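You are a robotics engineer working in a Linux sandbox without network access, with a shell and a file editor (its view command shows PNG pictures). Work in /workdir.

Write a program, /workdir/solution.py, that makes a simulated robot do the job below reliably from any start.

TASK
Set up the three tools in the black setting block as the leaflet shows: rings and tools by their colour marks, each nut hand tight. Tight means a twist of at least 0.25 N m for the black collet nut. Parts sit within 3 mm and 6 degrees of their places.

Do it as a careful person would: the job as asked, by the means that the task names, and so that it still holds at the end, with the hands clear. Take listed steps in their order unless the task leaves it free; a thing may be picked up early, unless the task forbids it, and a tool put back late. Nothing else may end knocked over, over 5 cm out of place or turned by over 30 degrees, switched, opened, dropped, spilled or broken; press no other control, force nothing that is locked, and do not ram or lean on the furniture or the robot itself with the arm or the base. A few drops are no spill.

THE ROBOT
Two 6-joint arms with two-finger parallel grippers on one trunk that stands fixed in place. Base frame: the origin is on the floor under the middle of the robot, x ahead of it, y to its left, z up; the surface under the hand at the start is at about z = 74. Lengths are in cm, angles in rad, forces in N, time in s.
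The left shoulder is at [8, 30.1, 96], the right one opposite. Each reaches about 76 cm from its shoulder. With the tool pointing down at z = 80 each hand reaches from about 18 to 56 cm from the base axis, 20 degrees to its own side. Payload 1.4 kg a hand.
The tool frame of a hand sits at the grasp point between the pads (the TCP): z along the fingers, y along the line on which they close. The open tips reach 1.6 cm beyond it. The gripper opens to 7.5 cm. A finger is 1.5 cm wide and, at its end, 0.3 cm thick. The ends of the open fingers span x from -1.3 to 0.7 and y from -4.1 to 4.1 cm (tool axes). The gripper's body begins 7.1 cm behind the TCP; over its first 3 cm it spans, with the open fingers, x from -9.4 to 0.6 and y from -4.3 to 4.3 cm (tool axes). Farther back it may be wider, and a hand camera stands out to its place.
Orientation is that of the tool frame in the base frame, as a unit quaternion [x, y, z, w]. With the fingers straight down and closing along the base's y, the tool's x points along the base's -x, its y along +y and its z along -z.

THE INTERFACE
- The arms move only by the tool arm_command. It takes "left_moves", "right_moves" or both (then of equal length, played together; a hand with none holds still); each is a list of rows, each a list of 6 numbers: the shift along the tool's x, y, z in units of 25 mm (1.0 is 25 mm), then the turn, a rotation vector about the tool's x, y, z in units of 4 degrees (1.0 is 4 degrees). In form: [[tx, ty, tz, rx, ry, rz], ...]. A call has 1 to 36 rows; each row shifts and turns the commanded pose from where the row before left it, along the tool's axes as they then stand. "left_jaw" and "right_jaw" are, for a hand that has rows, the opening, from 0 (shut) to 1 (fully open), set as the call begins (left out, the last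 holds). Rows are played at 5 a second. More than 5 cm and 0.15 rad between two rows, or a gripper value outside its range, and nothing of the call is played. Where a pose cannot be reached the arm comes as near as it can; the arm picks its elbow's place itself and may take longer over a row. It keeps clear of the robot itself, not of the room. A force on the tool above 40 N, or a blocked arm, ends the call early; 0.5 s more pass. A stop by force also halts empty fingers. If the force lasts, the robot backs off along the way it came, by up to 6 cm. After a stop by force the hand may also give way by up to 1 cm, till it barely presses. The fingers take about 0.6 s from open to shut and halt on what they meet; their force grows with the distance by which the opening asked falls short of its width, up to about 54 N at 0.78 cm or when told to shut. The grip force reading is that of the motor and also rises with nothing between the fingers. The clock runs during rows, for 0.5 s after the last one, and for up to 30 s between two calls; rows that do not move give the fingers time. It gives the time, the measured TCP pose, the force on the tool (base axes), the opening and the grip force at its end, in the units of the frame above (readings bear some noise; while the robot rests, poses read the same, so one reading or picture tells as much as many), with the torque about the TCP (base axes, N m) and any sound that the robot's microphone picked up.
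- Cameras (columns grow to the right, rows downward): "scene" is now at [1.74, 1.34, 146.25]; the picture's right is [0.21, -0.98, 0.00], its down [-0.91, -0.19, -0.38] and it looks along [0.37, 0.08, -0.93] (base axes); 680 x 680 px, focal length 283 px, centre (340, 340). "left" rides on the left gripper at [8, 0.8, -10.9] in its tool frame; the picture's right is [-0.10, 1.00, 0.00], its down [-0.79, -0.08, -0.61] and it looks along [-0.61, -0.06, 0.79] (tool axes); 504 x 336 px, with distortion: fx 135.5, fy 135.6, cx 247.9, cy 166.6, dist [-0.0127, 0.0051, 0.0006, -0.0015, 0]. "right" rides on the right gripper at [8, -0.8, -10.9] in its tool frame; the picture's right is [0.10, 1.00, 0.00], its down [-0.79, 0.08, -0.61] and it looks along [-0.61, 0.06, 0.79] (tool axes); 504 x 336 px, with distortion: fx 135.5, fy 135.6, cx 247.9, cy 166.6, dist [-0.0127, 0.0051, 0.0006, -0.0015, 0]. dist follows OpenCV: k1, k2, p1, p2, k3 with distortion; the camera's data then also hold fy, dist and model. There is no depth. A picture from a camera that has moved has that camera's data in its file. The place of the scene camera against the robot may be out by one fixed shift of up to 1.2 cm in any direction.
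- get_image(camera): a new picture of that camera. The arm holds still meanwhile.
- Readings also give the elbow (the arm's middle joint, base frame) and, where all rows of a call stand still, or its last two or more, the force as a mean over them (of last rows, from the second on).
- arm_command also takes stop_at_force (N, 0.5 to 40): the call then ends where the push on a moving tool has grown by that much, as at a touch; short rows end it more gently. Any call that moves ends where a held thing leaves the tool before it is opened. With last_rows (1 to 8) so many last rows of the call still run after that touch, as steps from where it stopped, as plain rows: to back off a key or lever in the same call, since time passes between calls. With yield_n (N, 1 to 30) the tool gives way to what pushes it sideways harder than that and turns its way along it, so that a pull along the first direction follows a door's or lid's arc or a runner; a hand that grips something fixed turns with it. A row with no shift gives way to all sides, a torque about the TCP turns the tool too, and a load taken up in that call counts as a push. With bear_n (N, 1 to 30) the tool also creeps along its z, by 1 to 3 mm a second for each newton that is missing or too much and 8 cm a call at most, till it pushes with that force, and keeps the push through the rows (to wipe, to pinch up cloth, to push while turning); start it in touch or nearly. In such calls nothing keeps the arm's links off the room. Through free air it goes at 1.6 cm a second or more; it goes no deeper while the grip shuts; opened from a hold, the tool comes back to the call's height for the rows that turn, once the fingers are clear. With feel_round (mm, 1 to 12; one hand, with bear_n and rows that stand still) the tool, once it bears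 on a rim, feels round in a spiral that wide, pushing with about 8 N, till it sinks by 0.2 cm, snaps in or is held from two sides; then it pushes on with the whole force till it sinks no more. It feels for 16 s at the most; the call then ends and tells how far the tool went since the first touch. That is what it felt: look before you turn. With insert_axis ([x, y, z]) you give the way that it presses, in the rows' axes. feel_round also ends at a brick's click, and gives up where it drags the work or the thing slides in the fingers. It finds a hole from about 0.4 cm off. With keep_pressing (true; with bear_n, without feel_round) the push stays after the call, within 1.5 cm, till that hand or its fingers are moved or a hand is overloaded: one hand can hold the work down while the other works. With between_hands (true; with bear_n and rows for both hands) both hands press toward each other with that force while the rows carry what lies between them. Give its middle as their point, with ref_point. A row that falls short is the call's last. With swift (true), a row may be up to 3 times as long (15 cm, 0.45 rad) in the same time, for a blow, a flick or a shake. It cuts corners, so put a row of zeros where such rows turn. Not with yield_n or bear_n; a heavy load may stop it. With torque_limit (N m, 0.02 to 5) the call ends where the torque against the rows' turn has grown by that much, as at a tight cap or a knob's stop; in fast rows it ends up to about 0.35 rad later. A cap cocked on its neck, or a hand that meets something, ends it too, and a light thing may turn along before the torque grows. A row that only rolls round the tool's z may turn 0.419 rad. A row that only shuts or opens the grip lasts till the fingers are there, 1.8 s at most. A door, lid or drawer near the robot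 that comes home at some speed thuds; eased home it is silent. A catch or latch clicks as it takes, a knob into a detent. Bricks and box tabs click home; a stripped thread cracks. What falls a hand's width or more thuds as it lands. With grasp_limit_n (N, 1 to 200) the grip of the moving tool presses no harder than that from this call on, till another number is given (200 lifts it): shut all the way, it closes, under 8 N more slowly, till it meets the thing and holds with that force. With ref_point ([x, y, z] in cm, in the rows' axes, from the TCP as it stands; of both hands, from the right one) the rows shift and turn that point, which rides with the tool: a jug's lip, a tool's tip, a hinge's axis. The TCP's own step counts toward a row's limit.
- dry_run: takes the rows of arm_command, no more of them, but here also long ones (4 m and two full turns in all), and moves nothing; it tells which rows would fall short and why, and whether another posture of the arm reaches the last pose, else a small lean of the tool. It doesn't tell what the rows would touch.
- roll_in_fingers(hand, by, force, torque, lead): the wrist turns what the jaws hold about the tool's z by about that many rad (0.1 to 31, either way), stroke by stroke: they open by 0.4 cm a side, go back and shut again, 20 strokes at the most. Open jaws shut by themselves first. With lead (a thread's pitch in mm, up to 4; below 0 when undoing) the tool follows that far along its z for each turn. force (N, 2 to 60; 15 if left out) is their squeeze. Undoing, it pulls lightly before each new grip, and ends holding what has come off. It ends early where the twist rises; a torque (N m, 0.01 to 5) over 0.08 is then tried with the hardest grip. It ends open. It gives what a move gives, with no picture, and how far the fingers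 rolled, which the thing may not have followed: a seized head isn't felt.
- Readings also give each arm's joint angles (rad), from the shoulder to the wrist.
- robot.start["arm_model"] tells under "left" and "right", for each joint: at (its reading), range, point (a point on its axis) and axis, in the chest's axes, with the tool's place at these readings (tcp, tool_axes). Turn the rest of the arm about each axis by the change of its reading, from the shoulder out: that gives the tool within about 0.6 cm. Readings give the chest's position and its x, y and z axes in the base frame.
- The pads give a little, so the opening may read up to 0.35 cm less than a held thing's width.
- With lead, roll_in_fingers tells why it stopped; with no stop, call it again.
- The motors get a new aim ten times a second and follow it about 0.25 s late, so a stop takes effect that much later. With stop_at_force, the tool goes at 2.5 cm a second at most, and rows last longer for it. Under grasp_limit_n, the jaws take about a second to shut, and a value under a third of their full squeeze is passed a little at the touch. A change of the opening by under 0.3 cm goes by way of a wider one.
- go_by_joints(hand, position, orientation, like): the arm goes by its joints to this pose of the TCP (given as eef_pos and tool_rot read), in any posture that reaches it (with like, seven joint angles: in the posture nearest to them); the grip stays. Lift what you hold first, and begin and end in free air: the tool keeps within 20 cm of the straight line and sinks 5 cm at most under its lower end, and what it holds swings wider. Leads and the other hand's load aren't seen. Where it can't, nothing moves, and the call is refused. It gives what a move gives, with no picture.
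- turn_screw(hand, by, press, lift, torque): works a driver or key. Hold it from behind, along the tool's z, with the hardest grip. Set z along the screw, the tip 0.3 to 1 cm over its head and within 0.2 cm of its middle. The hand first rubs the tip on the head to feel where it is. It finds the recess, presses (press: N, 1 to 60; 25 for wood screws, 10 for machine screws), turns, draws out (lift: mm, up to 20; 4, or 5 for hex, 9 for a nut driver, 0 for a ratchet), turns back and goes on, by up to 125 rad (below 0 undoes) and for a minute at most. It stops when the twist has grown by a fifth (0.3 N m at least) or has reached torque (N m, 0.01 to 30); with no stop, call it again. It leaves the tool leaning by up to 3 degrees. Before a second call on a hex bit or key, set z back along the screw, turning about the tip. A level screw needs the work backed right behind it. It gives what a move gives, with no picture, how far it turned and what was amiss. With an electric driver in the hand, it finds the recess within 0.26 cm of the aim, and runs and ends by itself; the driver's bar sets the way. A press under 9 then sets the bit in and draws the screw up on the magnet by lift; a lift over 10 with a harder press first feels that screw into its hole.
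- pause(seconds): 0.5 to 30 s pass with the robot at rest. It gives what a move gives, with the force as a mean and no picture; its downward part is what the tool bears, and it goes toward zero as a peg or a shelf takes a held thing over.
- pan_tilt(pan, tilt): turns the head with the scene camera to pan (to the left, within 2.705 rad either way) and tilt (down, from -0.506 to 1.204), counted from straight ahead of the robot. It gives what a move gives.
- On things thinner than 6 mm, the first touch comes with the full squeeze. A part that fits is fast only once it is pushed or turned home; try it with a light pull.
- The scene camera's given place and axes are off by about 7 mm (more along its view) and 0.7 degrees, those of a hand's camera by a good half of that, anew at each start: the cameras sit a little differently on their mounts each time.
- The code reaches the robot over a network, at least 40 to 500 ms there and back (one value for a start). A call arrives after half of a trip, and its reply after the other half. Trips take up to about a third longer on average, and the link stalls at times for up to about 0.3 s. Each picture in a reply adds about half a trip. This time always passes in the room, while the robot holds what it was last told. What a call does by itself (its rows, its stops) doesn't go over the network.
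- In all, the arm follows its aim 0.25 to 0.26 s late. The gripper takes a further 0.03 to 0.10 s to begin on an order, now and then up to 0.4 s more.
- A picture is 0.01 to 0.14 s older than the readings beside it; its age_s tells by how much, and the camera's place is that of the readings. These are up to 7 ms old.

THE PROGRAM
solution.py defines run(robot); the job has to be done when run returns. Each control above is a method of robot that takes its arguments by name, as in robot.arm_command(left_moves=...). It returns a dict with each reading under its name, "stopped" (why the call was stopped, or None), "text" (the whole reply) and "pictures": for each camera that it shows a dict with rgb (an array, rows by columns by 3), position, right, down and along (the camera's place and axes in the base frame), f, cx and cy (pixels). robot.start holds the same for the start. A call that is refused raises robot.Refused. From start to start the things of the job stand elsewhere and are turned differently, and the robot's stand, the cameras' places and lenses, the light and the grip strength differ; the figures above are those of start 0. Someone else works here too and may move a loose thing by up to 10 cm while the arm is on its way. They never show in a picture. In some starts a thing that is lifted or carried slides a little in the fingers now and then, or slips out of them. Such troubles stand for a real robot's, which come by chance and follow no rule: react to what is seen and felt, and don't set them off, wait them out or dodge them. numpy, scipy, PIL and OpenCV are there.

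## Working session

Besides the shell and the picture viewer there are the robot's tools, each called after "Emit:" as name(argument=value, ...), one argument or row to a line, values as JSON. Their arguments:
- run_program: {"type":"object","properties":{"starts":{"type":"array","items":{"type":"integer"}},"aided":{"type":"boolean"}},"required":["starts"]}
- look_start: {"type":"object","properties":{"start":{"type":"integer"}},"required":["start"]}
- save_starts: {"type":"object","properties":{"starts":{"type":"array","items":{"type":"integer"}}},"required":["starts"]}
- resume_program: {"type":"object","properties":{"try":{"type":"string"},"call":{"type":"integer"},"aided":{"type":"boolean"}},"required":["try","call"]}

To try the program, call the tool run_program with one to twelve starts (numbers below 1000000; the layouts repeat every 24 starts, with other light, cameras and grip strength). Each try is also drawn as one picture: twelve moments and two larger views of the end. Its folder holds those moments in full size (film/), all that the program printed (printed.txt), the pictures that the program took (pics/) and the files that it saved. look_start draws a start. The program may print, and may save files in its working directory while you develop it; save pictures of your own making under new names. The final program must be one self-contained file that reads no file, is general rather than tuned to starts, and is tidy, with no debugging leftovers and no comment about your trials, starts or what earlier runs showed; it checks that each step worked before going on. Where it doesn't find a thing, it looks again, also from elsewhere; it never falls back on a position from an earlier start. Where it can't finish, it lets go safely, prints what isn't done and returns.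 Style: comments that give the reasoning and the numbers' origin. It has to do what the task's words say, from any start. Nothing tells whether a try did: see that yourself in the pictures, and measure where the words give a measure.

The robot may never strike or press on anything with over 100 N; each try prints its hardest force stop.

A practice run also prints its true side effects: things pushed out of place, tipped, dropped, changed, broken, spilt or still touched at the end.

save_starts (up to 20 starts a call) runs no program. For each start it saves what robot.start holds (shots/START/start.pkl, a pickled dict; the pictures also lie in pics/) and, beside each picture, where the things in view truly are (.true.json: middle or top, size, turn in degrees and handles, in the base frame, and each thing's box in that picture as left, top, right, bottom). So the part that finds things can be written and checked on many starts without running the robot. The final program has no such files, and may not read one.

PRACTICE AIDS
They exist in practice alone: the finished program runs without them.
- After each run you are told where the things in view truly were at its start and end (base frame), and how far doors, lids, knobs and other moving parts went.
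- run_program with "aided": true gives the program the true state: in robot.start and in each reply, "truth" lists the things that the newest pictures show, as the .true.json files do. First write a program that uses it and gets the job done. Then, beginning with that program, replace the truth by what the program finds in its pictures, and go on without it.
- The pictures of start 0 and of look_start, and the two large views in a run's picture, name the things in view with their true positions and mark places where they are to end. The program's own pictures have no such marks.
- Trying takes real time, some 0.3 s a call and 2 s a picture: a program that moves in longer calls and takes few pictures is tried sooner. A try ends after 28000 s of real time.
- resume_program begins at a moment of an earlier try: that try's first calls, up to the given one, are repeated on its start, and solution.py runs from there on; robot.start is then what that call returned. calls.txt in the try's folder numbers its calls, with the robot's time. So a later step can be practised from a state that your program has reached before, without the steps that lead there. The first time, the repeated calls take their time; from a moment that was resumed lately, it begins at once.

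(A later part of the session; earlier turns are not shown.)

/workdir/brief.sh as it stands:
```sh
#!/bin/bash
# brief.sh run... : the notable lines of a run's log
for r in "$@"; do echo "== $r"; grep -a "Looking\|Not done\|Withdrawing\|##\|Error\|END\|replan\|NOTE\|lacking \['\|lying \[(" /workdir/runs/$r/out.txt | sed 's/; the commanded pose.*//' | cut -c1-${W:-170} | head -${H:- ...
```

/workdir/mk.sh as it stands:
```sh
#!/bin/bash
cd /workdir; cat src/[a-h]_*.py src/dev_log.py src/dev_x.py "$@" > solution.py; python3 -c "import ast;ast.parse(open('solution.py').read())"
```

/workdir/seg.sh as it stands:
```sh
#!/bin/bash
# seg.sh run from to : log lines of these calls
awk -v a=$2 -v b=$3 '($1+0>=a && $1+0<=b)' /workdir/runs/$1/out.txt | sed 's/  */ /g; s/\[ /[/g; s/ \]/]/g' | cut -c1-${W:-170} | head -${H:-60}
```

```bash
cd /workdir; H=40 W=150 ./seg.sh 026_start128 85 190 | grep -v "down cmd\|crept"; ./mk.sh; free -m
```

```text
 85 184.4 SURVEY origin [50. -11.2 74.] lacking [] lying [('collet chuck', array([25.31, -4.93, 76.9])), ('collet chuck', array([52.52, 32.58, 76.9]))
 85 184.4 FETCH collet chuck [52.52 32.58 76.9] left lean 50 head 33 cost 0.5 -> [31.2 22.2] NOTE toppled skew 0 slant 40 goal up 1.0
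 89 210.9 seen score 1.42 moved [0.05 -0.27 0.] true-est [-0.09 0.12 0.2] tilt 90/90 dyaw -88
 90 213.7 at grasp [-0.01 -0.07 -0.07]
 92 217.5 lifted op 5.47 true-est [-0.13 -0.01 0.03] tilt 90/90 dyaw 69
 96 228.1 locate share 0.91 [0.39 -0.36 0.07] [-0.53 -0.13 0.05]
 96 228.1 inhand score 1.42 d [-0. -0. 0.13] swing -0.1 true-est [-0.06 0.29 0.] tilt 2/1 dyaw 6
 100 236.9 PUT true-est [-0.1 0.3 0.01] tilt 0/0 dyaw 6
 100 236.9 FETCH collet chuck [31.2 22.2 74.] right lean 30 head 40 cost 0.1 -> yellow 
 106 260.9 seen score 3.39 moved [-0.17 0.21 0.] true-est [0.07 0.09 0.01] tilt 0/0 dyaw -0
 107 263.9 at grasp [0.04 0.22 0.64]
 113 276.4 lifted op 3.94 true-est [-0.27 0.09 -0.17] tilt 0/0 dyaw 0
 116 283.5 inhand score 1.00 d [0.01 0.01 -0.06] swing -0.0 true-est [0.07 0.05 0.01] tilt 0/0 dyaw 0
 124 299.0 PUT true-est [-0.1 0. 0.01] tilt 0/0 dyaw 0
 125 299.0 standing collet chuck dz -0.05 score 0.27
 125 299.0 FETCH collet chuck [66.91 22.87 74.] left lean 42 head -42 cost 0.6 -> red 
 129 315.2 locate share 0.47 [-0.02 -0.05 -0.12] [0.04 0. -0.05]
 129 315.2 seen score 2.98 moved [-0.03 0.05 0.] true-est [-0.18 -0.02 0.01] tilt 0/0 dyaw -0
 130 318.2 at grasp [-0.03 -0.02 0.1]
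 132 321.7 lifted op 3.90 true-est [0.03 0.14 -0.12] tilt 2/2 dyaw 0
 135 329.0 inhand score 0.71 d [0.11 -0.02 -0.12] swing -0.9 true-est [-0.1 0.12 0.07] tilt 0/1 dyaw -0
 149 356.5 PUT true-est [-0.1 -0. 0.01] tilt 0/0 dyaw 0
 150 356.5 standing collet chuck dz -0.04 score 0.43
 150 356.5 FETCH collet chuck [25.31 -4.93 76.9] left lean 50 head -125 cost 0.7 -> [31.2 19.8] NOTE toppled skew 0 slant 40 goal up 1.0
 153 367.3 seen score 1.34 moved [0.08 -0. 0.] true-est [-0.26 -0.03 -0.3] tilt 90/90 dyaw 90
 154 370.3 at grasp [-0.32 0.24 -0.07]
 157 377.6 lifted op 6.24 true-est [-0.36 0.03 -0.48] tilt 90/90 dyaw -41
 160 385.9 inhand score 0.82 d [0. -0.16 0.08] swing -2.7 true-est [-0.16 0.46 -0.39] tilt 2/3 dyaw -90
               total        used        free      shared  buff/cache   available
Mem:            3984         376        3460          13         377        3608
Swap:              0           0           0
```

Emit:
run_program(
  starts=[150,153,154,156,157,158,159,161],
  aided=true,
)

```text
start 150: the program ran to its end; ended at 1418 s after 558 calls; force stops 0; side effects: none; picture: runs/027_start150/film.png
truly, at the start (base frame, cm): bare collet chuck middle [35.7, 23.3, 78.9], turned 113.0 degrees; red marker ring middle [38.4, 34.0, 74.7], turned 17.0 degrees; spring collet middle [40.3, 11.8, 75.7], turned 161.0 degrees; twist drill middle [62.5, -16.6, 80.2], turned -3.0 degrees; bare collet chuck middle [64.7, 51.0, 78.9], turned 75.0 degrees; yellow marker ring middle [46.1, 22.6, 74.7], turned -20.0 degrees; spring collet middle [30.8, -16.7, 75.7], turned -33.0 degrees; countersink middle [35.8, -22.1, 78.3], turned 152.0 degrees; bare collet chuck middle [52.2, 33.5, 78.9], turned 105.0 degrees; green marker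 ring middle [40.8, 45.0, 74.7], turned -12.0 degrees; spring collet middle [33.4, 3.7, 75.7], turned -25.0 degrees; edge finder middle [62.8, -11.1, 80.1], turned -3.0 degrees; black collet nut middle [41.0, -1.3, 75.2], turned 42.0 degrees; black collet nut middle [41.8, -11.5, 75.2], turned 175.0 degrees; black collet nut middle [43.1, -24.1, 75.2], turned 61.0 degrees; brass bush middle [38.9, -44.1, 75.0], turned -90.0 degrees
truly, at the end (base frame, cm): bare collet chuck middle [54.4, 3.9, 79.9], turned 89.0 degrees; red marker ring middle [54.4, 23.9, 81.5], turned 37.0 degrees; twist drill middle [54.4, 23.9, 88.1], turned 45.0 degrees; bare collet chuck middle [54.4, 23.9, 79.9], turned 90.0 degrees; yellow marker ring middle [54.4, 13.9, 81.5], turned -42.0 degrees; countersink middle [54.4, 13.8, 86.7], turned -168.0 degrees; bare collet chuck middle [54.4, 13.9, 79.9], turned 90.0 degrees; green marker ring middle [54.5, 3.9, 81.5], turned -62.0 degrees; edge finder middle [54.4, 3.9, 88.0], turned 17.0 degrees; black collet nut middle [54.4, 13.9, 85.1], turned 40.0 degrees; black collet nut middle [54.4, 23.9, 85.1], turned -164.0 degrees; black collet nut middle [54.4, 3.9, 85.1], turned 91.0 degrees; aluminium gripper finger middle [38.9, 60.9, 77.1], turned -90.0 degrees; aluminium gripper finger middle [38.9, 67.9, 77.1], turned -90.0 degrees; white box right front ear middle [38.8, -60.2, 74.1], turned to -0.0 degrees (shut 90.0, open 0.0); blue gripper cover middle [49.9, 66.9, 75.6], turned -90.0 degrees
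truly, parts that move: white box right front ear turns from 90 (shut) to 0 (open) degrees: -0 at the start, -0 to -0 on the way, -0 at the end
ended

start 153: the program ran to its end; ended at 1305 s after 573 calls; force stops 0; side effects: none; picture: runs/027_start153/film.png
truly, at the start (base frame, cm): bare collet chuck middle [55.3, 18.4, 78.9], turned -155.0 degrees; red marker ring middle [37.0, 9.6, 74.7], turned 8.0 degrees; spring collet middle [70.5, -44.3, 75.7], turned 81.0 degrees; twist drill middle [57.6, -49.7, 80.2], turned -8.0 degrees; bare collet chuck middle [35.9, -13.8, 78.9], turned -130.0 degrees; yellow marker ring middle [37.0, -5.0, 74.7], turned 95.0 degrees; spring collet middle [45.2, -25.8, 75.7], turned -145.0 degrees; countersink middle [61.6, -15.0, 78.3], turned -88.0 degrees; bare collet chuck middle [58.2, 9.0, 78.9], turned -103.0 degrees; green marker ring middle [45.5, 8.6, 74.7], turned 138.0 degrees; spring collet middle [37.1, -48.1, 75.7], turned -31.0 degrees; edge finder middle [58.3, -44.2, 80.1], turned -8.0 degrees; black collet nut middle [38.4, -27.9, 75.2], turned 142.0 degrees; black collet nut middle [36.1, -39.1, 75.2], turned -50.0 degrees; black collet nut middle [43.4, -40.4, 75.2], turned 156.0 degrees; aluminium gripper finger middle [38.9, 37.9, 77.1], turned -90.0 degrees
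truly, at the end (base frame, cm): bare collet chuck middle [54.4, -6.1, 79.9], turned -90.0 degrees; red marker ring middle [54.4, -6.1, 81.5], turned -12.0 degrees; twist drill middle [54.4, -6.1, 88.1], turned 43.0 degrees; bare collet chuck middle [54.4, -26.1, 79.9], turned -90.0 degrees; yellow marker ring middle [54.5, -16.1, 81.5], turned 74.0 degrees; countersink middle [54.5, -16.1, 86.7], turned -88.0 degrees; bare collet chuck middle [54.4, -16.1, 79.9], turned -90.0 degrees; green marker ring middle [54.4, -26.1, 81.5], turned 99.0 degrees; edge finder middle [54.3, -26.1, 88.0], turned 3.0 degrees; black collet nut middle [54.4, -26.1, 85.1], turned 124.0 degrees; black collet nut middle [54.4, -16.1, 85.1], turned -32.0 degrees; black collet nut middle [54.4, -6.1, 85.1], turned 105.0 degrees; toothed steel jaw middle [38.9, 60.0, 76.2], turned -90.0 degrees; square flange middle [42.9, -65.1, 74.8], turned -95.0 degrees; toothed steel jaw middle [38.9, 49.0, 76.2], turned -90.0 degrees; brass bush middle [38.9, -74.1, 75.0], turned -90.0 degrees
ended

start 154: the program ran to its end; ended at 1322 s after 575 calls; force stops 0; side effects: none; picture: runs/027_start154/film.png
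truly, at the start (base frame, cm): bare collet chuck middle [57.7, 14.3, 78.9], turned -62.0 degrees; red marker ring middle [40.3, 17.9, 74.7], turned -166.0 degrees; spring collet middle [43.8, -41.3, 75.7], turned -39.0 degrees; twist drill middle [57.7, -34.5, 80.2], turned 18.0 degrees; bare collet chuck middle [60.5, 35.4, 78.9], turned 73.0 degrees; yellow marker ring middle [38.7, 1.1, 74.7], turned -111.0 degrees; spring collet middle [29.9, -4.5, 75.7], turned 115.0 degrees; countersink middle [59.5, 1.5, 78.3], turned 169.0 degrees; bare collet chuck middle [36.9, 37.4, 78.9], turned -60.0 degrees; green marker ring middle [52.5, 29.0, 74.7], turned -83.0 degrees; spring collet middle [42.1, -16.8, 75.7], turned 176.0 degrees; edge finder middle [56.0, -29.2, 80.1], turned 18.0 degrees; black collet nut middle [37.7, -8.4, 75.2], turned 1.0 degrees; black collet nut middle [33.3, -17.4, 75.2], turned -136.0 degrees; black collet nut middle [33.6, -34.8, 75.2], turned 3.0 degrees; aluminium gripper finger middle [33.9, 45.9, 77.1], turned -90.0 degrees
truly, at the end (base frame, cm): bare collet chuck middle [49.4, -11.1, 79.9], turned -90.0 degrees; red marker ring middle [49.5, 8.9, 81.5], turned -178.0 degrees; twist drill middle [49.4, 8.9, 88.1], turned 68.0 degrees; bare collet chuck middle [49.4, -1.1, 79.9], turned 90.0 degrees; yellow marker ring middle [49.4, -1.1, 81.5], turned -111.0 degrees; countersink middle [49.5, -1.1, 86.7], turned -161.0 degrees; bare collet chuck middle [49.4, 8.9, 79.9], turned -90.0 degrees; green marker ring middle [49.3, -11.1, 81.5], turned -122.0 degrees; edge finder middle [49.3, -11.1, 88.0], turned 39.0 degrees; black collet nut middle [49.4, -1.1, 85.1], turned -20.0 degrees; black collet nut middle [49.4, 8.9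, 85.1], turned -130.0 degrees; black collet nut middle [49.4, -11.1, 85.1], turned 26.0 degrees; aluminium gripper finger middle [33.9, 52.9, 77.1], turned -90.0 degrees; toothed steel jaw middle [33.9, 64.0, 76.2], turned -90.0 degrees; spacer middle [42.9, -59.1, 74.8], turned -90.0 degrees; brass bush middle [33.9, -59.1, 75.0], turned -90.0 degrees
ended

start 156: the program ran to its end; ended at 2457 s after 1034 calls; force stops 0; side effects: none; picture: runs/027_start156/film.png
truly, at the start (base frame, cm): bare collet chuck middle [51.7, 31.6, 78.9], turned -29.0 degrees; red marker ring middle [41.0, 26.5, 74.7], turned -106.0 degrees; spring collet middle [68.6, 6.8, 75.7], turned -138.0 degrees; twist drill middle [67.9, -21.6, 80.2], turned 4.0 degrees; bare collet chuck middle [75.2, 37.3, 78.9], turned 19.0 degrees; yellow marker ring middle [50.7, 15.5, 74.7], turned -135.0 degrees; spring collet middle [47.9, -19.3, 75.7], turned 9.0 degrees; countersink middle [50.3, -31.2, 78.3], turned 10.0 degrees; bare collet chuck middle [60.2, 50.2, 78.9], turned 11.0 degrees; green marker ring middle [49.1, 41.8, 74.7], turned -114.0 degrees; spring collet middle [48.3, 6.3, 75.7], turned -135.0 degrees; edge finder middle [67.5, -16.1, 80.1], turned 4.0 degrees; black collet nut middle [41.4, 4.7, 75.2], turned -166.0 degrees; black collet nut middle [40.8, -5.9, 75.2], turned -164.0 degrees; black collet nut middle [39.4, -20.0, 75.2], turned 99.0 degrees; aluminium gripper finger middle [43.9, 55.9, 77.1], turned -90.0 degrees
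truly, at the end (base frame, cm): bare collet chuck middle [59.4, -1.1, 79.9], turned -90.0 degrees; red marker ring middle [59.4, 19.0, 81.5], turned -108.0 degrees; twist drill middle [59.4, 19.0, 88.1], turned 42.0 degrees; bare collet chuck middle [59.4, 18.9, 79.9], turned -90.0 degrees; yellow marker ring middle [59.4, 9.0, 81.5], turned -155.0 degrees; countersink middle [44.6, -13.5, 75.0], turned -75.0 degrees; bare collet chuck middle [59.4, 8.9, 79.9], turned -90.0 degrees; green marker ring middle [59.3, -1.0, 81.5], turned -153.0 degrees; edge finder middle [59.3, -1.0, 88.0], turned 21.0 degrees; black collet nut middle [59.4, 18.9, 85.1], turned -155.0 degrees; black collet nut middle [59.4, 8.9, 85.1], turned -152.0 degrees; black collet nut middle [59.4, -1.1, 85.1], turned 108.0 degrees; aluminium gripper finger middle [43.9, 62.9, 77.1], turned -90.0 degrees; aluminium gripper finger middle [43.9, 55.9, 77.1], turned -90.0 degrees; white box right front ear middle [43.8, -65.2, 74.1], turned to -0.0 degrees (shut 90.0, open 0.0); toothed steel jaw middle [43.9, 74.0, 76.2], turned -90.0 degrees
truly, parts that move: white box right front ear turns from 90 (shut) to 0 (open) degrees: -0 at the start, -0 to -0 on the way, -0 at the end; white box inner wall turns from 90 (shut) to 0 (open) degrees: 0 at the start, 0 to 0 on the way, 0 at the end; white box wall top turns from 90 (shut) to 0 (open) degrees: -0 at the start, -0 to -0 on the way, -0 at the end
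ended

start 157: the program ran to its end; ended at 1264 s after 505 calls; force stops 0; side effects: none; picture: runs/027_start157/film.png
truly, at the start (base frame, cm): bare collet chuck middle [32.9, 39.0, 78.9], turned -43.0 degrees; red marker ring middle [33.2, 21.8, 74.7], turned -9.0 degrees; spring collet middle [39.6, -1.8, 75.7], turned -62.0 degrees; twist drill middle [53.0, -32.6, 80.2], turned 3.0 degrees; bare collet chuck middle [56.5, 16.5, 78.9], turned 171.0 degrees; yellow marker ring middle [41.5, 11.9, 74.7], turned 61.0 degrees; spring collet middle [40.7, 3.0, 75.7], turned 92.0 degrees; countersink middle [28.9, -28.6, 78.3], turned -171.0 degrees; bare collet chuck middle [50.0, 27.0, 78.9], turned -14.0 degrees; green marker ring middle [48.0, 36.2, 74.7], turned -97.0 degrees; spring collet middle [33.0, -13.1, 75.7], turned 170.0 degrees; edge finder middle [52.7, -27.1, 80.1], turned 3.0 degrees; black collet nut middle [41.1, -10.0, 75.2], turned -134.0 degrees; black collet nut middle [27.0, -13.6, 75.2], turned 52.0 degrees; black collet nut middle [34.6, -29.5, 75.2], turned 68.0 degrees; collet stand middle [45.9, -24.1, 74.8], turned -90.0 degrees
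truly, at the end (base frame, cm): bare collet chuck middle [49.4, 13.9, 79.9], turned -90.0 degrees; red marker ring middle [49.4, 13.9, 81.5], turned -10.0 degrees; twist drill middle [49.4, 14.0, 88.1], turned 43.0 degrees; bare collet chuck middle [49.4, 3.9, 79.9], turned 90.0 degrees; yellow marker ring middle [49.4, 3.9, 81.5], turned 32.0 degrees; countersink middle [49.4, 3.9, 86.7], turned -131.0 degrees; bare collet chuck middle [49.4, -6.1, 79.9], turned -91.0 degrees; green marker ring middle [49.5, -6.1, 81.5], turned -147.0 degrees; edge finder middle [49.4, -6.1, 88.0], turned 42.0 degrees; black collet nut middle [49.4, 3.9, 85.1], turned -134.0 degrees; black collet nut middle [49.4, 13.9, 85.1], turned 82.0 degrees; black collet nut middle [49.4, -6.1, 85.1], turned 67.0 degrees; aluminium gripper finger middle [33.9, 57.9, 77.1], turned -90.0 degrees; blue gripper cover middle [44.9, 56.9, 75.6], turned -90.0 degrees; aluminium gripper finger middle [33.9, 50.9, 77.1], turned -90.0 degrees; toothed steel jaw middle [33.9, 69.0, 76.2], turned -90.0 degrees
ended

start 158: the program ran to its end; ended at 1591 s after 645 calls; force stops 0; side effects: none; picture: runs/027_start158/film.png
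truly, at the start (base frame, cm): bare collet chuck middle [54.4, 24.2, 78.9], turned 125.0 degrees; red marker ring middle [36.1, 13.5, 74.7], turned 141.0 degrees; spring collet middle [44.3, 10.5, 75.7], turned -39.0 degrees; twist drill middle [62.4, -36.6, 80.2], turned -6.0 degrees; bare collet chuck middle [57.2, 36.0, 78.9], turned -20.0 degrees; yellow marker ring middle [37.9, 1.4, 74.7], turned -58.0 degrees; spring collet middle [48.3, -42.5, 75.7], turned 3.0 degrees; countersink middle [40.6, -19.2, 78.3], turned -27.0 degrees; bare collet chuck middle [43.8, 27.4, 78.9], turned 23.0 degrees; green marker ring middle [35.0, 28.5, 74.7], turned 79.0 degrees; spring collet middle [34.2, -22.0, 75.7], turned -50.0 degrees; edge finder middle [63.0, -31.1, 80.1], turned -6.0 degrees; black collet nut middle [45.2, -12.5, 75.2], turned -74.0 degrees; black collet nut middle [37.1, -6.7, 75.2], turned 123.0 degrees; black collet nut middle [36.8, -34.8, 75.2], turned -102.0 degrees; collet stand middle [50.9, -29.1, 74.8], turned -90.0 degrees
truly, at the end (base frame, cm): bare collet chuck middle [54.4, -11.1, 79.9], turned 90.0 degrees; red marker ring middle [54.4, 9.0, 81.5], turned 161.0 degrees; twist drill middle [54.5, 8.9, 88.1], turned 54.0 degrees; bare collet chuck middle [54.4, -1.1, 79.9], turned -90.0 degrees; yellow marker ring middle [54.4, -1.0, 81.5], turned -69.0 degrees; countersink middle [54.4, -1.0, 86.7], turned 3.0 degrees; bare collet chuck middle [54.4, 8.9, 79.9], turned 89.0 degrees; green marker ring middle [54.5, -11.1, 81.5], turned 30.0 degrees; edge finder middle [54.4, -11.1, 88.0], turned 24.0 degrees; black collet nut middle [54.4, -1.1, 85.1], turned -83.0 degrees; black collet nut middle [54.4, 8.9, 85.1], turned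 132.0 degrees; black collet nut middle [54.4, -11.1, 85.1], turned -60.0 degrees; aluminium gripper finger middle [38.9, 52.9, 77.1], turned -90.0 degrees; brass bush middle [38.9, -59.1, 75.0], turned -90.0 degrees; toothed steel jaw middle [38.9, 64.0, 76.2], turned -90.0 degrees; spacer middle [47.9, -59.1, 74.8], turned -90.0 degrees
ended

start 159: the program ran to its end; ended at 917 s after 420 calls; force stops 0; side effects: none; picture: runs/027_start159/film.png
truly, at the start (base frame, cm): bare collet chuck middle [47.7, 28.7, 78.9], turned 103.0 degrees; red marker ring middle [43.4, 18.9, 74.7], turned -93.0 degrees; spring collet middle [42.8, -26.2, 75.7], turned -127.0 degrees; twist drill middle [65.9, -29.6, 80.2], turned 0.0 degrees; bare collet chuck middle [48.7, -5.6, 78.9], turned -172.0 degrees; yellow marker ring middle [52.0, 20.8, 74.7], turned 91.0 degrees; spring collet middle [50.2, -12.8, 75.7], turned 153.0 degrees; countersink middle [72.5, -31.3, 78.3], turned -79.0 degrees; bare collet chuck middle [68.3, 8.3, 78.9], turned -95.0 degrees; green marker ring middle [51.6, 38.0, 74.7], turned 21.0 degrees; spring collet middle [46.7, -37.4, 75.7], turned -53.0 degrees; edge finder middle [65.9, -24.1, 80.1], turned 0.0 degrees; black collet nut middle [44.6, 3.0, 75.2], turned -155.0 degrees; black collet nut middle [40.8, -10.1, 75.2], turned 62.0 degrees; black collet nut middle [43.8, -18.2, 75.2], turned -171.0 degrees; brass bush middle [43.9, -54.1, 75.0], turned -90.0 degrees
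truly, at the end (base frame, cm): bare collet chuck middle [59.4, 3.9, 79.9], turned 90.0 degrees; red marker ring middle [43.4, 18.9, 74.7], turned -93.0 degrees; spring collet middle [42.8, -26.2, 75.7], turned -127.0 degrees; twist drill middle [65.9, -29.6, 80.2], turned 0.0 degrees; bare collet chuck middle [59.4, 13.9, 79.9], turned -90.0 degrees; yellow marker ring middle [52.0, 20.8, 74.7], turned 91.0 degrees; spring collet middle [50.2, -12.8, 75.7], turned 153.0 degrees; countersink middle [72.5, -31.3, 78.3], turned -79.0 degrees; bare collet chuck middle [68.3, 8.3, 78.9], turned -95.0 degrees; green marker ring middle [51.6, 38.0, 74.7], turned 21.0 degrees; spring collet middle [46.7, -37.4, 75.7], turned -53.0 degrees; edge finder middle [65.9, -24.1, 80.1], turned 0.0 degrees; black collet nut middle [44.6, 3.0, 75.2], turned -155.0 degrees; black collet nut middle [40.8, -10.1, 75.2], turned 62.0 degrees; black collet nut middle [43.8, -18.2, 75.2], turned -171.0 degrees; aluminium gripper finger middle [43.9, 57.9, 77.1], turned -90.0 degrees
ended

start 161: the program ran to its end; ended at 1644 s after 720 calls; force stops 0; side effects: none; picture: runs/027_start161/film.png
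truly, at the start (base frame, cm): bare collet chuck middle [41.6, 36.4, 78.9], turned 94.0 degrees; red marker ring middle [45.4, 25.9, 74.7], turned -93.0 degrees; spring collet middle [37.6, 3.9, 75.7], turned -112.0 degrees; twist drill middle [58.3, -22.4, 80.2], turned -16.0 degrees; bare collet chuck middle [57.2, 47.1, 78.9], turned 120.0 degrees; yellow marker ring middle [35.7, 26.0, 74.7], turned -16.0 degrees; spring collet middle [40.7, -19.8, 75.7], turned -152.0 degrees; countersink middle [40.4, 19.1, 78.3], turned -64.0 degrees; bare collet chuck middle [71.8, 42.9, 78.9], turned 80.0 degrees; green marker ring middle [64.2, 36.3, 74.7], turned -91.0 degrees; spring collet middle [34.8, -26.4, 75.7], turned -20.0 degrees; edge finder middle [59.8, -17.1, 80.1], turned -16.0 degrees; black collet nut middle [42.7, 9.7, 75.2], turned 81.0 degrees; black collet nut middle [33.3, -1.7, 75.2], turned 79.0 degrees; black collet nut middle [39.6, -13.1, 75.2], turned 159.0 degrees; aluminium gripper finger middle [38.9, 60.9, 77.1], turned -90.0 degrees
truly, at the end (base frame, cm): bare collet chuck middle [54.4, 23.9, 79.9], turned 89.0 degrees; red marker ring middle [54.3, 24.0, 81.5], turned -64.0 degrees; twist drill middle [54.3, 23.9, 88.1], turned 24.0 degrees; bare collet chuck middle [54.4, 3.9, 79.9], turned 90.0 degrees; yellow marker ring middle [54.4, 13.9, 81.5], turned 40.0 degrees; countersink middle [54.5, 13.8, 86.7], turned -64.0 degrees; bare collet chuck middle [54.4, 13.9, 79.9], turned 89.0 degrees; green marker ring middle [54.4, 3.9, 81.5], turned -129.0 degrees; edge finder middle [54.4, 3.8, 88.0], turned 4.0 degrees; black collet nut middle [54.4, 13.9, 85.1], turned 73.0 degrees; black collet nut middle [54.4, 23.9, 85.1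], turned 95.0 degrees; black collet nut middle [54.4, 3.9, 85.1], turned 160.0 degrees; aluminium gripper finger middle [38.9, 60.9, 77.1], turned -90.0 degrees; aluminium gripper finger middle [38.9, 67.9, 77.1], turned -90.0 degrees; white box right front ear middle [38.8, -60.2, 74.1], turned to -0.0 degrees (shut 90.0, open 0.0); white box right side middle [38.8, -70.9, 74.1], turned to 0.0 degrees (shut 90.0, open 0.0)
truly, parts that move: white box inner wall turns from 90 (shut) to 0 (open) degrees: 0 at the start, 0 to 0 on the way, 0 at the end; white box right front ear turns from 90 (shut) to 0 (open) degrees: -0 at the start, -0 to -0 on the way, -0 at the end; white box right side turns from 90 (shut) to 0 (open) degrees: 0 at the start, 0 to 0 on the way, 0 at the end; white box wall top turns from 90 (shut) to 0 (open) degrees: -0 at the start, -0 to -0 on the way, -0 at the end; white box front wall turns from 90 (shut) to 0 (open) degrees: -0 at the start, -0 to -0 on the way, -0 at the end
ended
```

```bash
cd /workdir; H=9 W=190 ./brief.sh 027_start150 027_start153 027_start154 027_start157 027_start158 027_start161; H=12 W=190 ./brief.sh 027_start156 027_start159
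```

```text
== 027_start150
 276  673.8   ## stopped in row 15 (left hand): the torque grew by the amount asked
 336  870.1   ## stopped in row 14 (left hand): the torque grew by the amount asked
 414 1105.4   ## stopped in row 18 (left hand): the torque grew by the amount asked
 558 1418.2 END cpu 26 mem 366
== 027_start153
Looking again: the spring collet isn't where it was seen
 307  672.5   ## stopped in row 14 (right hand): the torque grew by the amount asked
 371  868.0   ## stopped in row 13 (right hand): the torque grew by the amount asked
 445 1080.1   ## stopped in row 4 (right hand): the torque grew by the amount asked
 573 1305.2 END cpu 31 mem 372
== 027_start154
 212  404.5   NOTE lower failed
 313  669.2   ## stopped in row 3 (right hand): the torque grew by the amount asked
 390  900.4   ## stopped in row 15 (left hand): the torque grew by the amount asked
 453 1094.0   ## stopped in row 14 (right hand): the torque grew by the amount asked
 544 1268.8   ## stopped in row 3 (right hand): the torque grew by the amount asked
 575 1321.6 END cpu 27 mem 352
== 027_start157
 256  589.8   ## stopped in row 16 (left hand): the torque grew by the amount asked
 324  810.3   ## stopped in row 13 (left hand): the torque grew by the amount asked
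 384 1014.3   ## stopped in row 14 (right hand): the torque grew by the amount asked
 505 1264.1 END cpu 25 mem 365
== 027_start158
Looking again: stopped in row 6 (right hand): the held thing left the tool
 198  405.0   NOTE standing spring collet dz -0.76 score 0.25
 198  405.0 SURVEY origin [53.6 -1.  74. ] lacking [] lying [('spring collet', array([ 47.4 , -43.28,  74.85]))] cpu 23 mem 357
 254  536.2 FETCH spring collet [ 47.4  -43.28  74.85] right lean 8 head 76 cost 5.5 -> [34.79  2.19] NOTE toppled skew 0 slant 90 goal up 0.1
 269  578.4 FETCH spring collet [34.79  2.19 74.85] left lean 22 head -135 cost 0.3 -> yellow NOTE toppled skew 0 slant 60 goal up 1.0
Looking again: the spring collet isn't in the yellow place
 316  675.4   NOTE standing spring collet dz -0.28 score 0.36
 370  871.8   ## stopped in row 3 (left hand): the torque grew by the amount asked
 436 1073.1   ## stopped in row 3 (right hand): the torque grew by the amount asked
== 027_start161
 298  661.0   ## stopped in row 4 (left hand): the torque grew by the amount asked
Looking again: the fingers missed the nut
Looking again: the fingers missed the nut
Looking again: the fingers missed the nut
Looking again: the fingers missed the nut
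 477 1083.3   ## stopped in row 19 (left hand): the held thing left the tool
Looking again: the fingers missed the nut
 583 1367.8   ## stopped in row 13 (right hand): the torque grew by the amount asked
 720 1643.5 END cpu 43 mem 374
== 027_start156
Looking again: the collet chuck isn't where it was seen
Looking again: the collet chuck can't be put down as it is held
 152  339.2 SURVEY origin [59.  8. 74.] lacking [] lying [('countersink', array([ 63.08, -12.21,  74.55]))] cpu 32 mem 361
 381  909.5   ## stopped in row 17 (left hand): the torque grew by the amount asked
 454 1132.9   ## stopped in row 10 (left hand): the torque grew by the amount asked
 539 1381.9   ## stopped in row 3 (right hand): the torque grew by the amount asked
 653 1636.5   NOTE lower failed
 673 1675.4 FETCH countersink [ 63.08 -12.21  74.55] right lean 43 head 43 cost 20.0 -> [43.21 12.5 ] NOTE toppled skew -45 slant 40 goal up 0.1
Looking again: the countersink isn't where it was seen
 702 1730.1 SURVEY origin [59.  8. 74.] lacking [] lying [('countersink', array([ 63.1 , -13.15,  74.55]))] cpu 50 mem 361
 702 1730.1 FETCH countersink [ 63.1  -13.15  74.55] right lean 43 head 44 cost 20.0 -> [43.21 12.5 ] NOTE toppled skew -45 slant 40 goal up 0.1
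Looking again: the fingers have come down on something by the countersink
== 027_start159
  23   31.1 SURVEY origin [62.   3.8 74. ] lacking ['collet chuck'] lying [] cpu 14 mem 367
  72  144.3   NOTE lower failed
Looking again: a pose lies beyond the left arm's reach
 108  200.6 SURVEY origin [62.   3.8 74. ] lacking ['collet chuck'] lying [] cpu 37 mem 367
Looking again: no chuck in sight and reach for the green place
 179  348.7 SURVEY origin [62.   3.8 74. ] lacking [] lying [('collet chuck', array([73.92, 58.93, 76.9 ]))] cpu 55 mem 367
Looking again: no chuck in sight and reach for the green place
 200  396.1 SURVEY origin [62.   3.8 74. ] lacking ['collet chuck'] lying [] cpu 70 mem 367
Looking again: no chuck in sight and reach for the green place
 221  443.5 SURVEY origin [62.   3.8 74. ] lacking ['collet chuck'] lying [] cpu 84 mem 367
Looking again: no chuck in sight and reach for the green place
 242  490.3 SURVEY origin [62.   3.8 74. ] lacking [] lying [('collet chuck', array([73.78, 59.  , 76.9 ]))] cpu 99 mem 367
```

```bash
cd /workdir; cat src/e_bench.py; H=60 W=170 ./seg.sh 027_start159 20 110
```

```text
# ---------------------------------------------------------------------------------------------
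# What stands on the bench

class Part:
    def __init__(self, shape, T):
        self.shape, self.T = shape, T
        self.place, self.home = None, False   # the colour of the place where it sits, and whether right down
        self.turned, self.tight = 0.0, False  # of a nut

    def sit(self, place, seat, height):
        """Pictures give the height to about 0.25 cm; parts that catch on the way stand 0.9 cm high or more."""
        self.place, self.home = place, height < 0.55
        self.T = seat if self.home else raised(seat, height)

    @property
    def middle(self):
        return apply(self.T, self.shape.height / 2 * EZ)

    @property
    def done(self):
        return self.home and self.shape.colour in (None, self.place)


class Volume:
    """What the pictures show at each point of the space over the bench: the mean look of each material, and
    whether any of them sees bare wood through the point."""

    X, Y, Z, STEP = np.arange(21.0, 88.0, 0.5), np.arange(-72.0, 72.0, 0.5), np.arange(0.5, 12.0, 1.0), 0.5

    def __init__(self, shots):
        self.shots = shots
        P = np.stack(np.meshgrid(self.X, self.Y, TABLE + self.Z, indexing="ij"), axis=-1).astype(np.float32)
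        total, count = np.zeros(P.shape[:3] + (len(MATERIALS),), np.float32), np.zeros(P.shape[:3], np.float32)
        bare = np.zeros(P.shape[:3], np.float32)
        for shot in shots:
            sharpness = shot.focal[0] / np.linalg.norm(P - shot.C[:3, 3], axis=-1)
            near = (sharpness > 2.3) & ((P - shot.C[:3, 3]) @ shot.C[:3, 2] > 1.0)
            uv = shot.project(P[near])
            weight, look = shot.open_at(uv) * sharpness[near], sample(materials(shot), uv)
            total[near] += weight[:, None] * look
            count[near] += weight
            bare[near] = np.maximum(bare[near], look[:, -1] * (weight > 0))
        self.look = np.ascontiguousarray((total / np.maximum(count, 1.0)[..., None]).transpose(3, 2, 0, 1))
        self.covered = (count[..., 0] > 0) & ((bare[..., 0] < 0.5) | (self.look[-1, 0] < 0.2))

    def response(self, shape, rest):
        """For each place on the bench, how much more the part's surfaces show there than round about."""
        material, depth = shape.first_hit(apply(inv(rest), (-25, 0, TABLE + 60)), rest[2, :3], shape.skin)
        P, material = apply(rest, shape.skin[abs(depth) < 0.15]), material[abs(depth) < 0.15]
        total, kinds = 0.0, {kind for kind in material[material > 0] if np.mean(material == kind) > 0.08 * lies(rest)}
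        for kind in kinds:
            level = np.clip(P[material == kind, 2] - TABLE, 0, len(self.Z) - 1).astype(int)
            cell = np.round(P[material == kind, :2] / self.STEP).astype(int) + 16
            for z in set(level):
                kernel = np.zeros((33, 33), np.float32)
                np.add.at(kernel, tuple(cell[level == z].T), 1 / len(level) / len(kinds))
                total = total + cv2.filter2D(self.look[kind, z], -1, kernel)
        return total - cv2.GaussianBlur(total, (0, 0), 4.0)

    def proposals(self, shape, rests):
        """Poses at which the part may rest in one of these ways, the likeliest first."""
        responses = np.array([self.response(shape, rest) for rest in rests])
        best = responses.max(axis=0)
        peaks = np.argwhere((best == cv2.dilate(best, np.ones((7, 7)))) & (best > 0.03))
        return [shifted(rests[np.argmax(responses[:, i, j])], (self.X[i], self.Y[j], 0))
                for i, j in sorted(peaks, key=lambda peak: -best[tuple(peak)])]

    def nearest(self, point):
        """The five pictures that show this point best."""
        return sorted((shot for shot in self.shots if shot.sees(point[None])[0]),
                      key=lambda shot: np.linalg.norm(point - shot.C[:3, 3]) / shot.focal[0])[:5]


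def rests(shape, toppled):
    """Poses over the origin in which the part can rest on the bench."""
    if not toppled:
        return [pose(p=(TABLE + 0.5 * shape.slim) * EZ)]                # the tool stand's holes have a floor
    height, tilt, _ = shape.lying
    turned = attitude(np.radians(np.arange(0, 360, 22.5)), np.radians(180 - tilt))
    return [pose(R, (TABLE + height) * EZ - shape.height / 2 * R[:, 2] * (1, 1, 0)) for R in turned]


CELL, CORNER = 0.4, np.array([10.0, -85.0])
GRID = np.mgrid[CORNER[0]:95:CELL, CORNER[1]:85:CELL, 0:1][..., 0].transpose(1, 2, 0)


def cells(P):
    index = np.clip(np.round((P[..., :2] - CORNER) / CELL), 0, np.subtract(GRID.shape[:2], 1)).astype(int)
    return index[..., 0], index[..., 1]


class Space:
    """Distances from what stands on the bench, given its heights: one plan view for each level."""

    LEVELS = np.r_[0:7:0.5, 7:21:1.0, 21:28:2.0].astype(np.float32)

    def __init__(self, height):
        self.away = CELL * np.dstack([cv2.distanceTransform(np.uint8(height <= low), cv2.DIST_L2, 5).clip(0, 99)
                                      for low in self.LEVELS[:-1]])

    def gap(self, T, balls):
        """The least clearance of these balls at each tool pose. Fingers may come 1 cm nearer to the bare bench."""
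        P = apply(T, balls[:, :3]).astype(np.float32)
        z = P[..., 2] - TABLE
        squares = self.away[cells(P)] ** 2 + np.maximum(z[..., None] - self.LEVELS[1:], 0) ** 2
        return (np.minimum(np.sqrt(squares.min(axis=-1)), z + (balls[:, 3] < 0.9)) - balls[:, 3]).min(axis=-1)


class Bench:
    def __init__(self, origin):
        self.origin, self.parts = origin, []
        self.fixed, self.clutter, self.first_clutter = None, None, None  # heights, as plan views

    def seat(self, shape, colour):
        """A part's pose in its place. The chuck's flats face the lugs, which stand ahead of and behind the bore."""
        return pose(about(2, np.pi / 2), self.origin + (0, BORE_Y[colour], shape.seat))

    def stack(self, colour):
        return sorted((part for part in self.parts if part.place == colour), key=lambda part: STEPS.index(part.shape.step))

    def has(self, step, colour):
        return any(part.shape.step == step and part.done for part in self.stack(colour))

    def outline(self, eye):
        return bench_outline(self.origin, eye, [colour for colour in COLOURS if not self.stack(colour)])

    def furniture(self, shots):
        """Heights of the block, the leaflet, the leaflets of the work places on either side, and the robot's trunk."""
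        def sheet(depth):
            return np.clip(depth * 26.5 / 14.6 + 0.5, 0, 26.5)

        leaflet = slide(leaflet_outline(), shots, self.origin + (11, 0, 0), (7, 12), np.radians(np.arange(-7.5, 8, 2.5)))
        x, y, _ = np.moveaxis(GRID - self.origin, -1, 0)
        depth, across, _ = np.moveaxis(apply(inv(leaflet), GRID), -1, 0)
        block, lugs = (abs(x) < 4.1) & (abs(y) < 14.5), (abs(x) > 2.4) & (abs((y + 5) % 10 - 5) < 1.9)
        return np.max([1.5 * ((abs(x) < 4.9) & (abs(y) < 16.5)), block * (4.0 + 1.4 * lugs),
                       sheet(depth) * (abs(across) < 21.2) * (depth < 19.5), sheet(x - 12) * (abs(y) > 54),
                       30.0 * (GRID[..., 0] < 14.5) * (abs(GRID[..., 1]) < 22)], axis=0)

    def heights(self, parts):
        height = np.zeros(GRID.shape[:2], np.float32)
        for part in parts:
            P = apply(part.T, part.shape.skin)
            np.maximum.at(height, cells(P), P[:, 2] - TABLE)
        return cv2.morphologyEx(height, cv2.MORPH_CLOSE, np.ones((3, 3)))

    def space(self, without=(), built=False):
        """The room without these parts; `built`: as it will be once the chucks have their nuts on."""
        parts = [part for part in self.parts if part not in without]
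        parts += [Part(shape, self.seat(shape, colour)) for shape in (CHUCK, NUT) for colour in COLOURS if built]
        return Space(np.max([self.fixed, self.clutter, self.heights(parts)], axis=0))

    def candidates(self, volume, shape, toppled):
        """The proposals in free places at which a part's outline fits, each with a rating. Parts rate 1.4 or
        more; the tapes and what lies beyond them give the best false fits, and are rated down."""
        taken, found = np.maximum(self.fixed, self.heights(self.parts)), []
        taken = taken if toppled else cv2.dilate(taken, np.ones((3, 3)))
        if self.first_clutter is not None:    # the neighbours' things, and the stand, which may hold tools
            taken += cv2.dilate(np.uint8(self.first_clutter > 3), np.ones((7, 7))) + toppled * self.first_clutter
        for T in volume.proposals(shape, rests(shape, toppled)):
            middle = apply(T, shape.height / 2 * EZ)
            if taken[cells(middle)] or not -24.5 < middle[0] - self.origin[0] < 33:
                continue
            ways_round = [T, moved(shape, T, np.r_[np.pi * EZ, 0, 0, 0])] if toppled else [T]
            found.append(max((settled(shape, U, volume.nearest(middle), 0.45) for U in ways_round), key=lambda fit: fit[1]))
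            enough = sum(score > 1.15 for _, score in found) >= self.lacking(shape)
            if len(found) >= (3 + 2 * self.lacking(shape) if enough else 30):
                break
        return [(score - 0.5 * (abs(T[1, 3] - self.origin[1]) > 37.5) - 0.3 * toppled, T) for T, score in found if score > 1]

    def adopt(self, shape, candidates, least):
        """Take the best of these for the lacking parts of a shape, where no other part is."""
        for rating, T in sorted(candidates, key=lambda candidate: -candidate[0]):
            new = Part(shape, T)
            if rating > least and self.lacking(shape) and not any(
                    np.linalg.norm((new.middle - part.middle)[:2]) < 0.6 * (shape.radius + part.shape.radius) for part in self.parts):
                self.parts.append(new)

    def find_seated(self, volume, shape):
        """Look for a part on top of the places that are ready for it."""
        for colour in COLOURS:
            seat = self.seat(shape, colour)
            if self.lacking(shape) and len(self.stack(colour)) == STEPS.index(shape.step):
                height, score = standing(shape, seat, volume.nearest(apply(seat, shape.height / 2 * EZ)))
                if score > max(0.8 * shape.sure, 0.22):
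                    self.parts.append(Part(shape, seat))
                    self.parts[-1].sit(colour, seat, height)

    def lacking(self, shape):
        return (1 if shape.colour else 3) - sum(part.shape is shape for part in self.parts)

    def take_in(self, shots):
        """Find all loose parts anew, and whatever else lies about."""
        if self.fixed is None:
            self.fixed = self.furniture(shots[::2])
        volume = Volume(shots)
        self.parts = [part for part in self.parts if part.place]
        first, shapes, standing_ones = self.first_clutter is None, sorted(SHAPES, key=lambda s: -s.height * s.radius), {}
        for shape in filter(self.lacking, shapes):
            standing_ones[shape] = self.candidates(volume, shape, toppled=False)
            self.adopt(shape, standing_ones[shape], 0.0 if first else 1.25)
        for shape in filter(self.lacking, shapes):                      # in the course of the work, parts may topple
            self.find_seated(volume, shape)
            if self.lacking(shape) and not first:
                self.adopt(shape, standing_ones[shape] + self.candidates(volume, shape, toppled=True), 0.0)
        self.clutter = self.unexplained(volume)
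        self.first_clutter = self.clutter if first else self.first_clutter

    def unexplained(self, volume):
        """The heights of whatever else hides the wood. Between the tapes the tool stand, 3 cm high, is the
        tallest; the neighbouring work places have parts of up to 6.2 cm."""
        at = (GRID[..., :2] - (volume.X[0], volume.Y[0]))[..., ::-1] / volume.STEP
        covered = cv2.remap(np.uint8(volume.covered), at.astype(np.float32), None, cv2.INTER_NEAREST) > 0
        known = np.maximum(self.fixed, self.heights(part for part in self.parts if lies(part.T) or not part.shape.slim))
        x, y, _ = np.moveaxis(GRID - self.origin, -1, 0)
        covered &= (cv2.dilate(known, np.ones((5, 5))) == 0) & (abs(abs(y) - 41) > 1.5) & (x > -23)
        return cv2.morphologyEx(np.uint8(covered), cv2.MORPH_OPEN, np.ones((2, 2))) * np.where(abs(y) < 41, 3.0, 6.5)
 23 31.1 SURVEY origin [62. 3.8 74.] lacking ['collet chuck'] lying [] cpu 14 mem 367
 23 31.1 FETCH collet chuck [51.24 -5.74 74.] left lean 33 head -70 cost 0.3 -> red 
 27 56.3 seen score 4.12 moved [0.1 -0.04 0.] true-est [-0.13 0.08 0.01] tilt 0/0 dyaw -1
 28 58.9 at grasp [0.07 0.05 -0.]
 30 63.4 lifted op 3.91 true-est [-0.37 0.38 -0.22] tilt 4/4 dyaw -1
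 33 70.7 locate share 0.70 [-0.86 0.26 -0.02] [0.04 0.72 -0.17]
 33 70.7 inhand score 1.05 d [0.06 0.01 -0.14] swing -0.4 true-est [-0.01 0.1 0.] tilt 2/1 dyaw -1
 38 81.2 crept 4 [-0.03 0.1 0.06]
 39 82.8 down cmd 2.00 foot [-0.19 0.03 3.01] F [1.7 -0.7 -6.3] true-est [0.1 0.27 0.1] tilt 1/0 dyaw -1
 44 92.3 crept 4 [-0.09 0.11 0.13]
 45 93.9 down cmd 2.00 foot [-0.01 0.28 3.22] F [-5.7 2.3 -5.5] true-est [-0.16 0.33 -0.01] tilt 1/0 dyaw -1
 48 99.3 crept 2 [-0.1 0.05 -0.07]
 49 100.9 down cmd 2.00 foot [0.01 -0.06 2.76] F [-1.4 0. -5.7] true-est [0.05 0.15 0.35] tilt 1/1 dyaw -1
 53 108.5 crept 3 [-0.02 0.09 -0.06]
 54 110.3 down cmd 2.00 foot [0.22 0.23 3.17] F [3.7 -0.9 -6.] true-est [0.07 0.24 0.05] tilt 1/1 dyaw -1
 59 119.8 crept 4 [0.52 -0.11 0.91]
 60 121.8 down cmd 2.00 foot [-0.14 -0.32 2.48] F [-2.8 1.1 -6.2] true-est [-0.07 0.42 0.23] tilt 1/0 dyaw -1
 65 131.3 crept 4 [0.07 -0.04 0.36]
 66 133.1 down cmd 2.00 foot [1.03 0.11 3.99] F [-13.2 5.1 -5.9] true-est [-1.06 0.87 -0.77] tilt 0/2 dyaw -1
 70 140.8 crept 3 [0.02 0.11 -0.06]
 71 142.5 down cmd 2.00 foot [-0.58 -0.15 2.94] F [1.4 -1.4 -5.8] true-est [0.22 0.33 0.17] tilt 0/1 dyaw -1
 72 144.3 NOTE lower failed
 75 148.3 locate share 0.72 [-0.54 0.6 -0.25] [0.37 0.51 0.28]
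 75 148.3 inhand score 0.98 d [0.01 0. -0.01] swing 0.0 true-est [-0.11 0.21 0.05] tilt 1/1 dyaw -1
 80 158.8 crept 4 [0.33 -0.09 0.71]
 81 160.7 down cmd 2.00 foot [-0.32 0.08 2.4] F [1.2 -1.7 -5.] true-est [0.18 0.02 0.51] tilt 1/0 dyaw -1
 82 162.5 down cmd -0.10 foot [-0.14 -0.03 1.31] F [-1.2 0. -5.8] true-est [0.24 0.01 0.4] tilt 1/0 dyaw -1
 83 163.7 down cmd -0.50 foot [-0.2 -0.06 0.67] F [-1.9 1.3 -5.6] true-est [0.19 0.04 0.34] tilt 1/0 dyaw -1
 84 165.1 down cmd -0.50 foot [-0.03 -0.29 0.11] F [-7.8 2.9 -8.] true-est [-0.07 0.38 0.5] tilt 1/0 dyaw -1
 86 167.7 WITHDRAW head pan, tilt: [0.0, 1.0] []
 90 177.1 locate share 0.92 [1.72 -0.31 0.28] [0.24 1.01 0.14]
 101 193.2 locate share 0.30 [0.08 -0.03 -0.07] [0.78 -0.42 0.65]
 108 200.6 SURVEY origin [62. 3.8 74.] lacking ['collet chuck'] lying [] cpu 37 mem 367
 108 200.6 FETCH collet chuck [62. 13.8 75.] left lean 33 head -20 cost 0.1 -> red 
```

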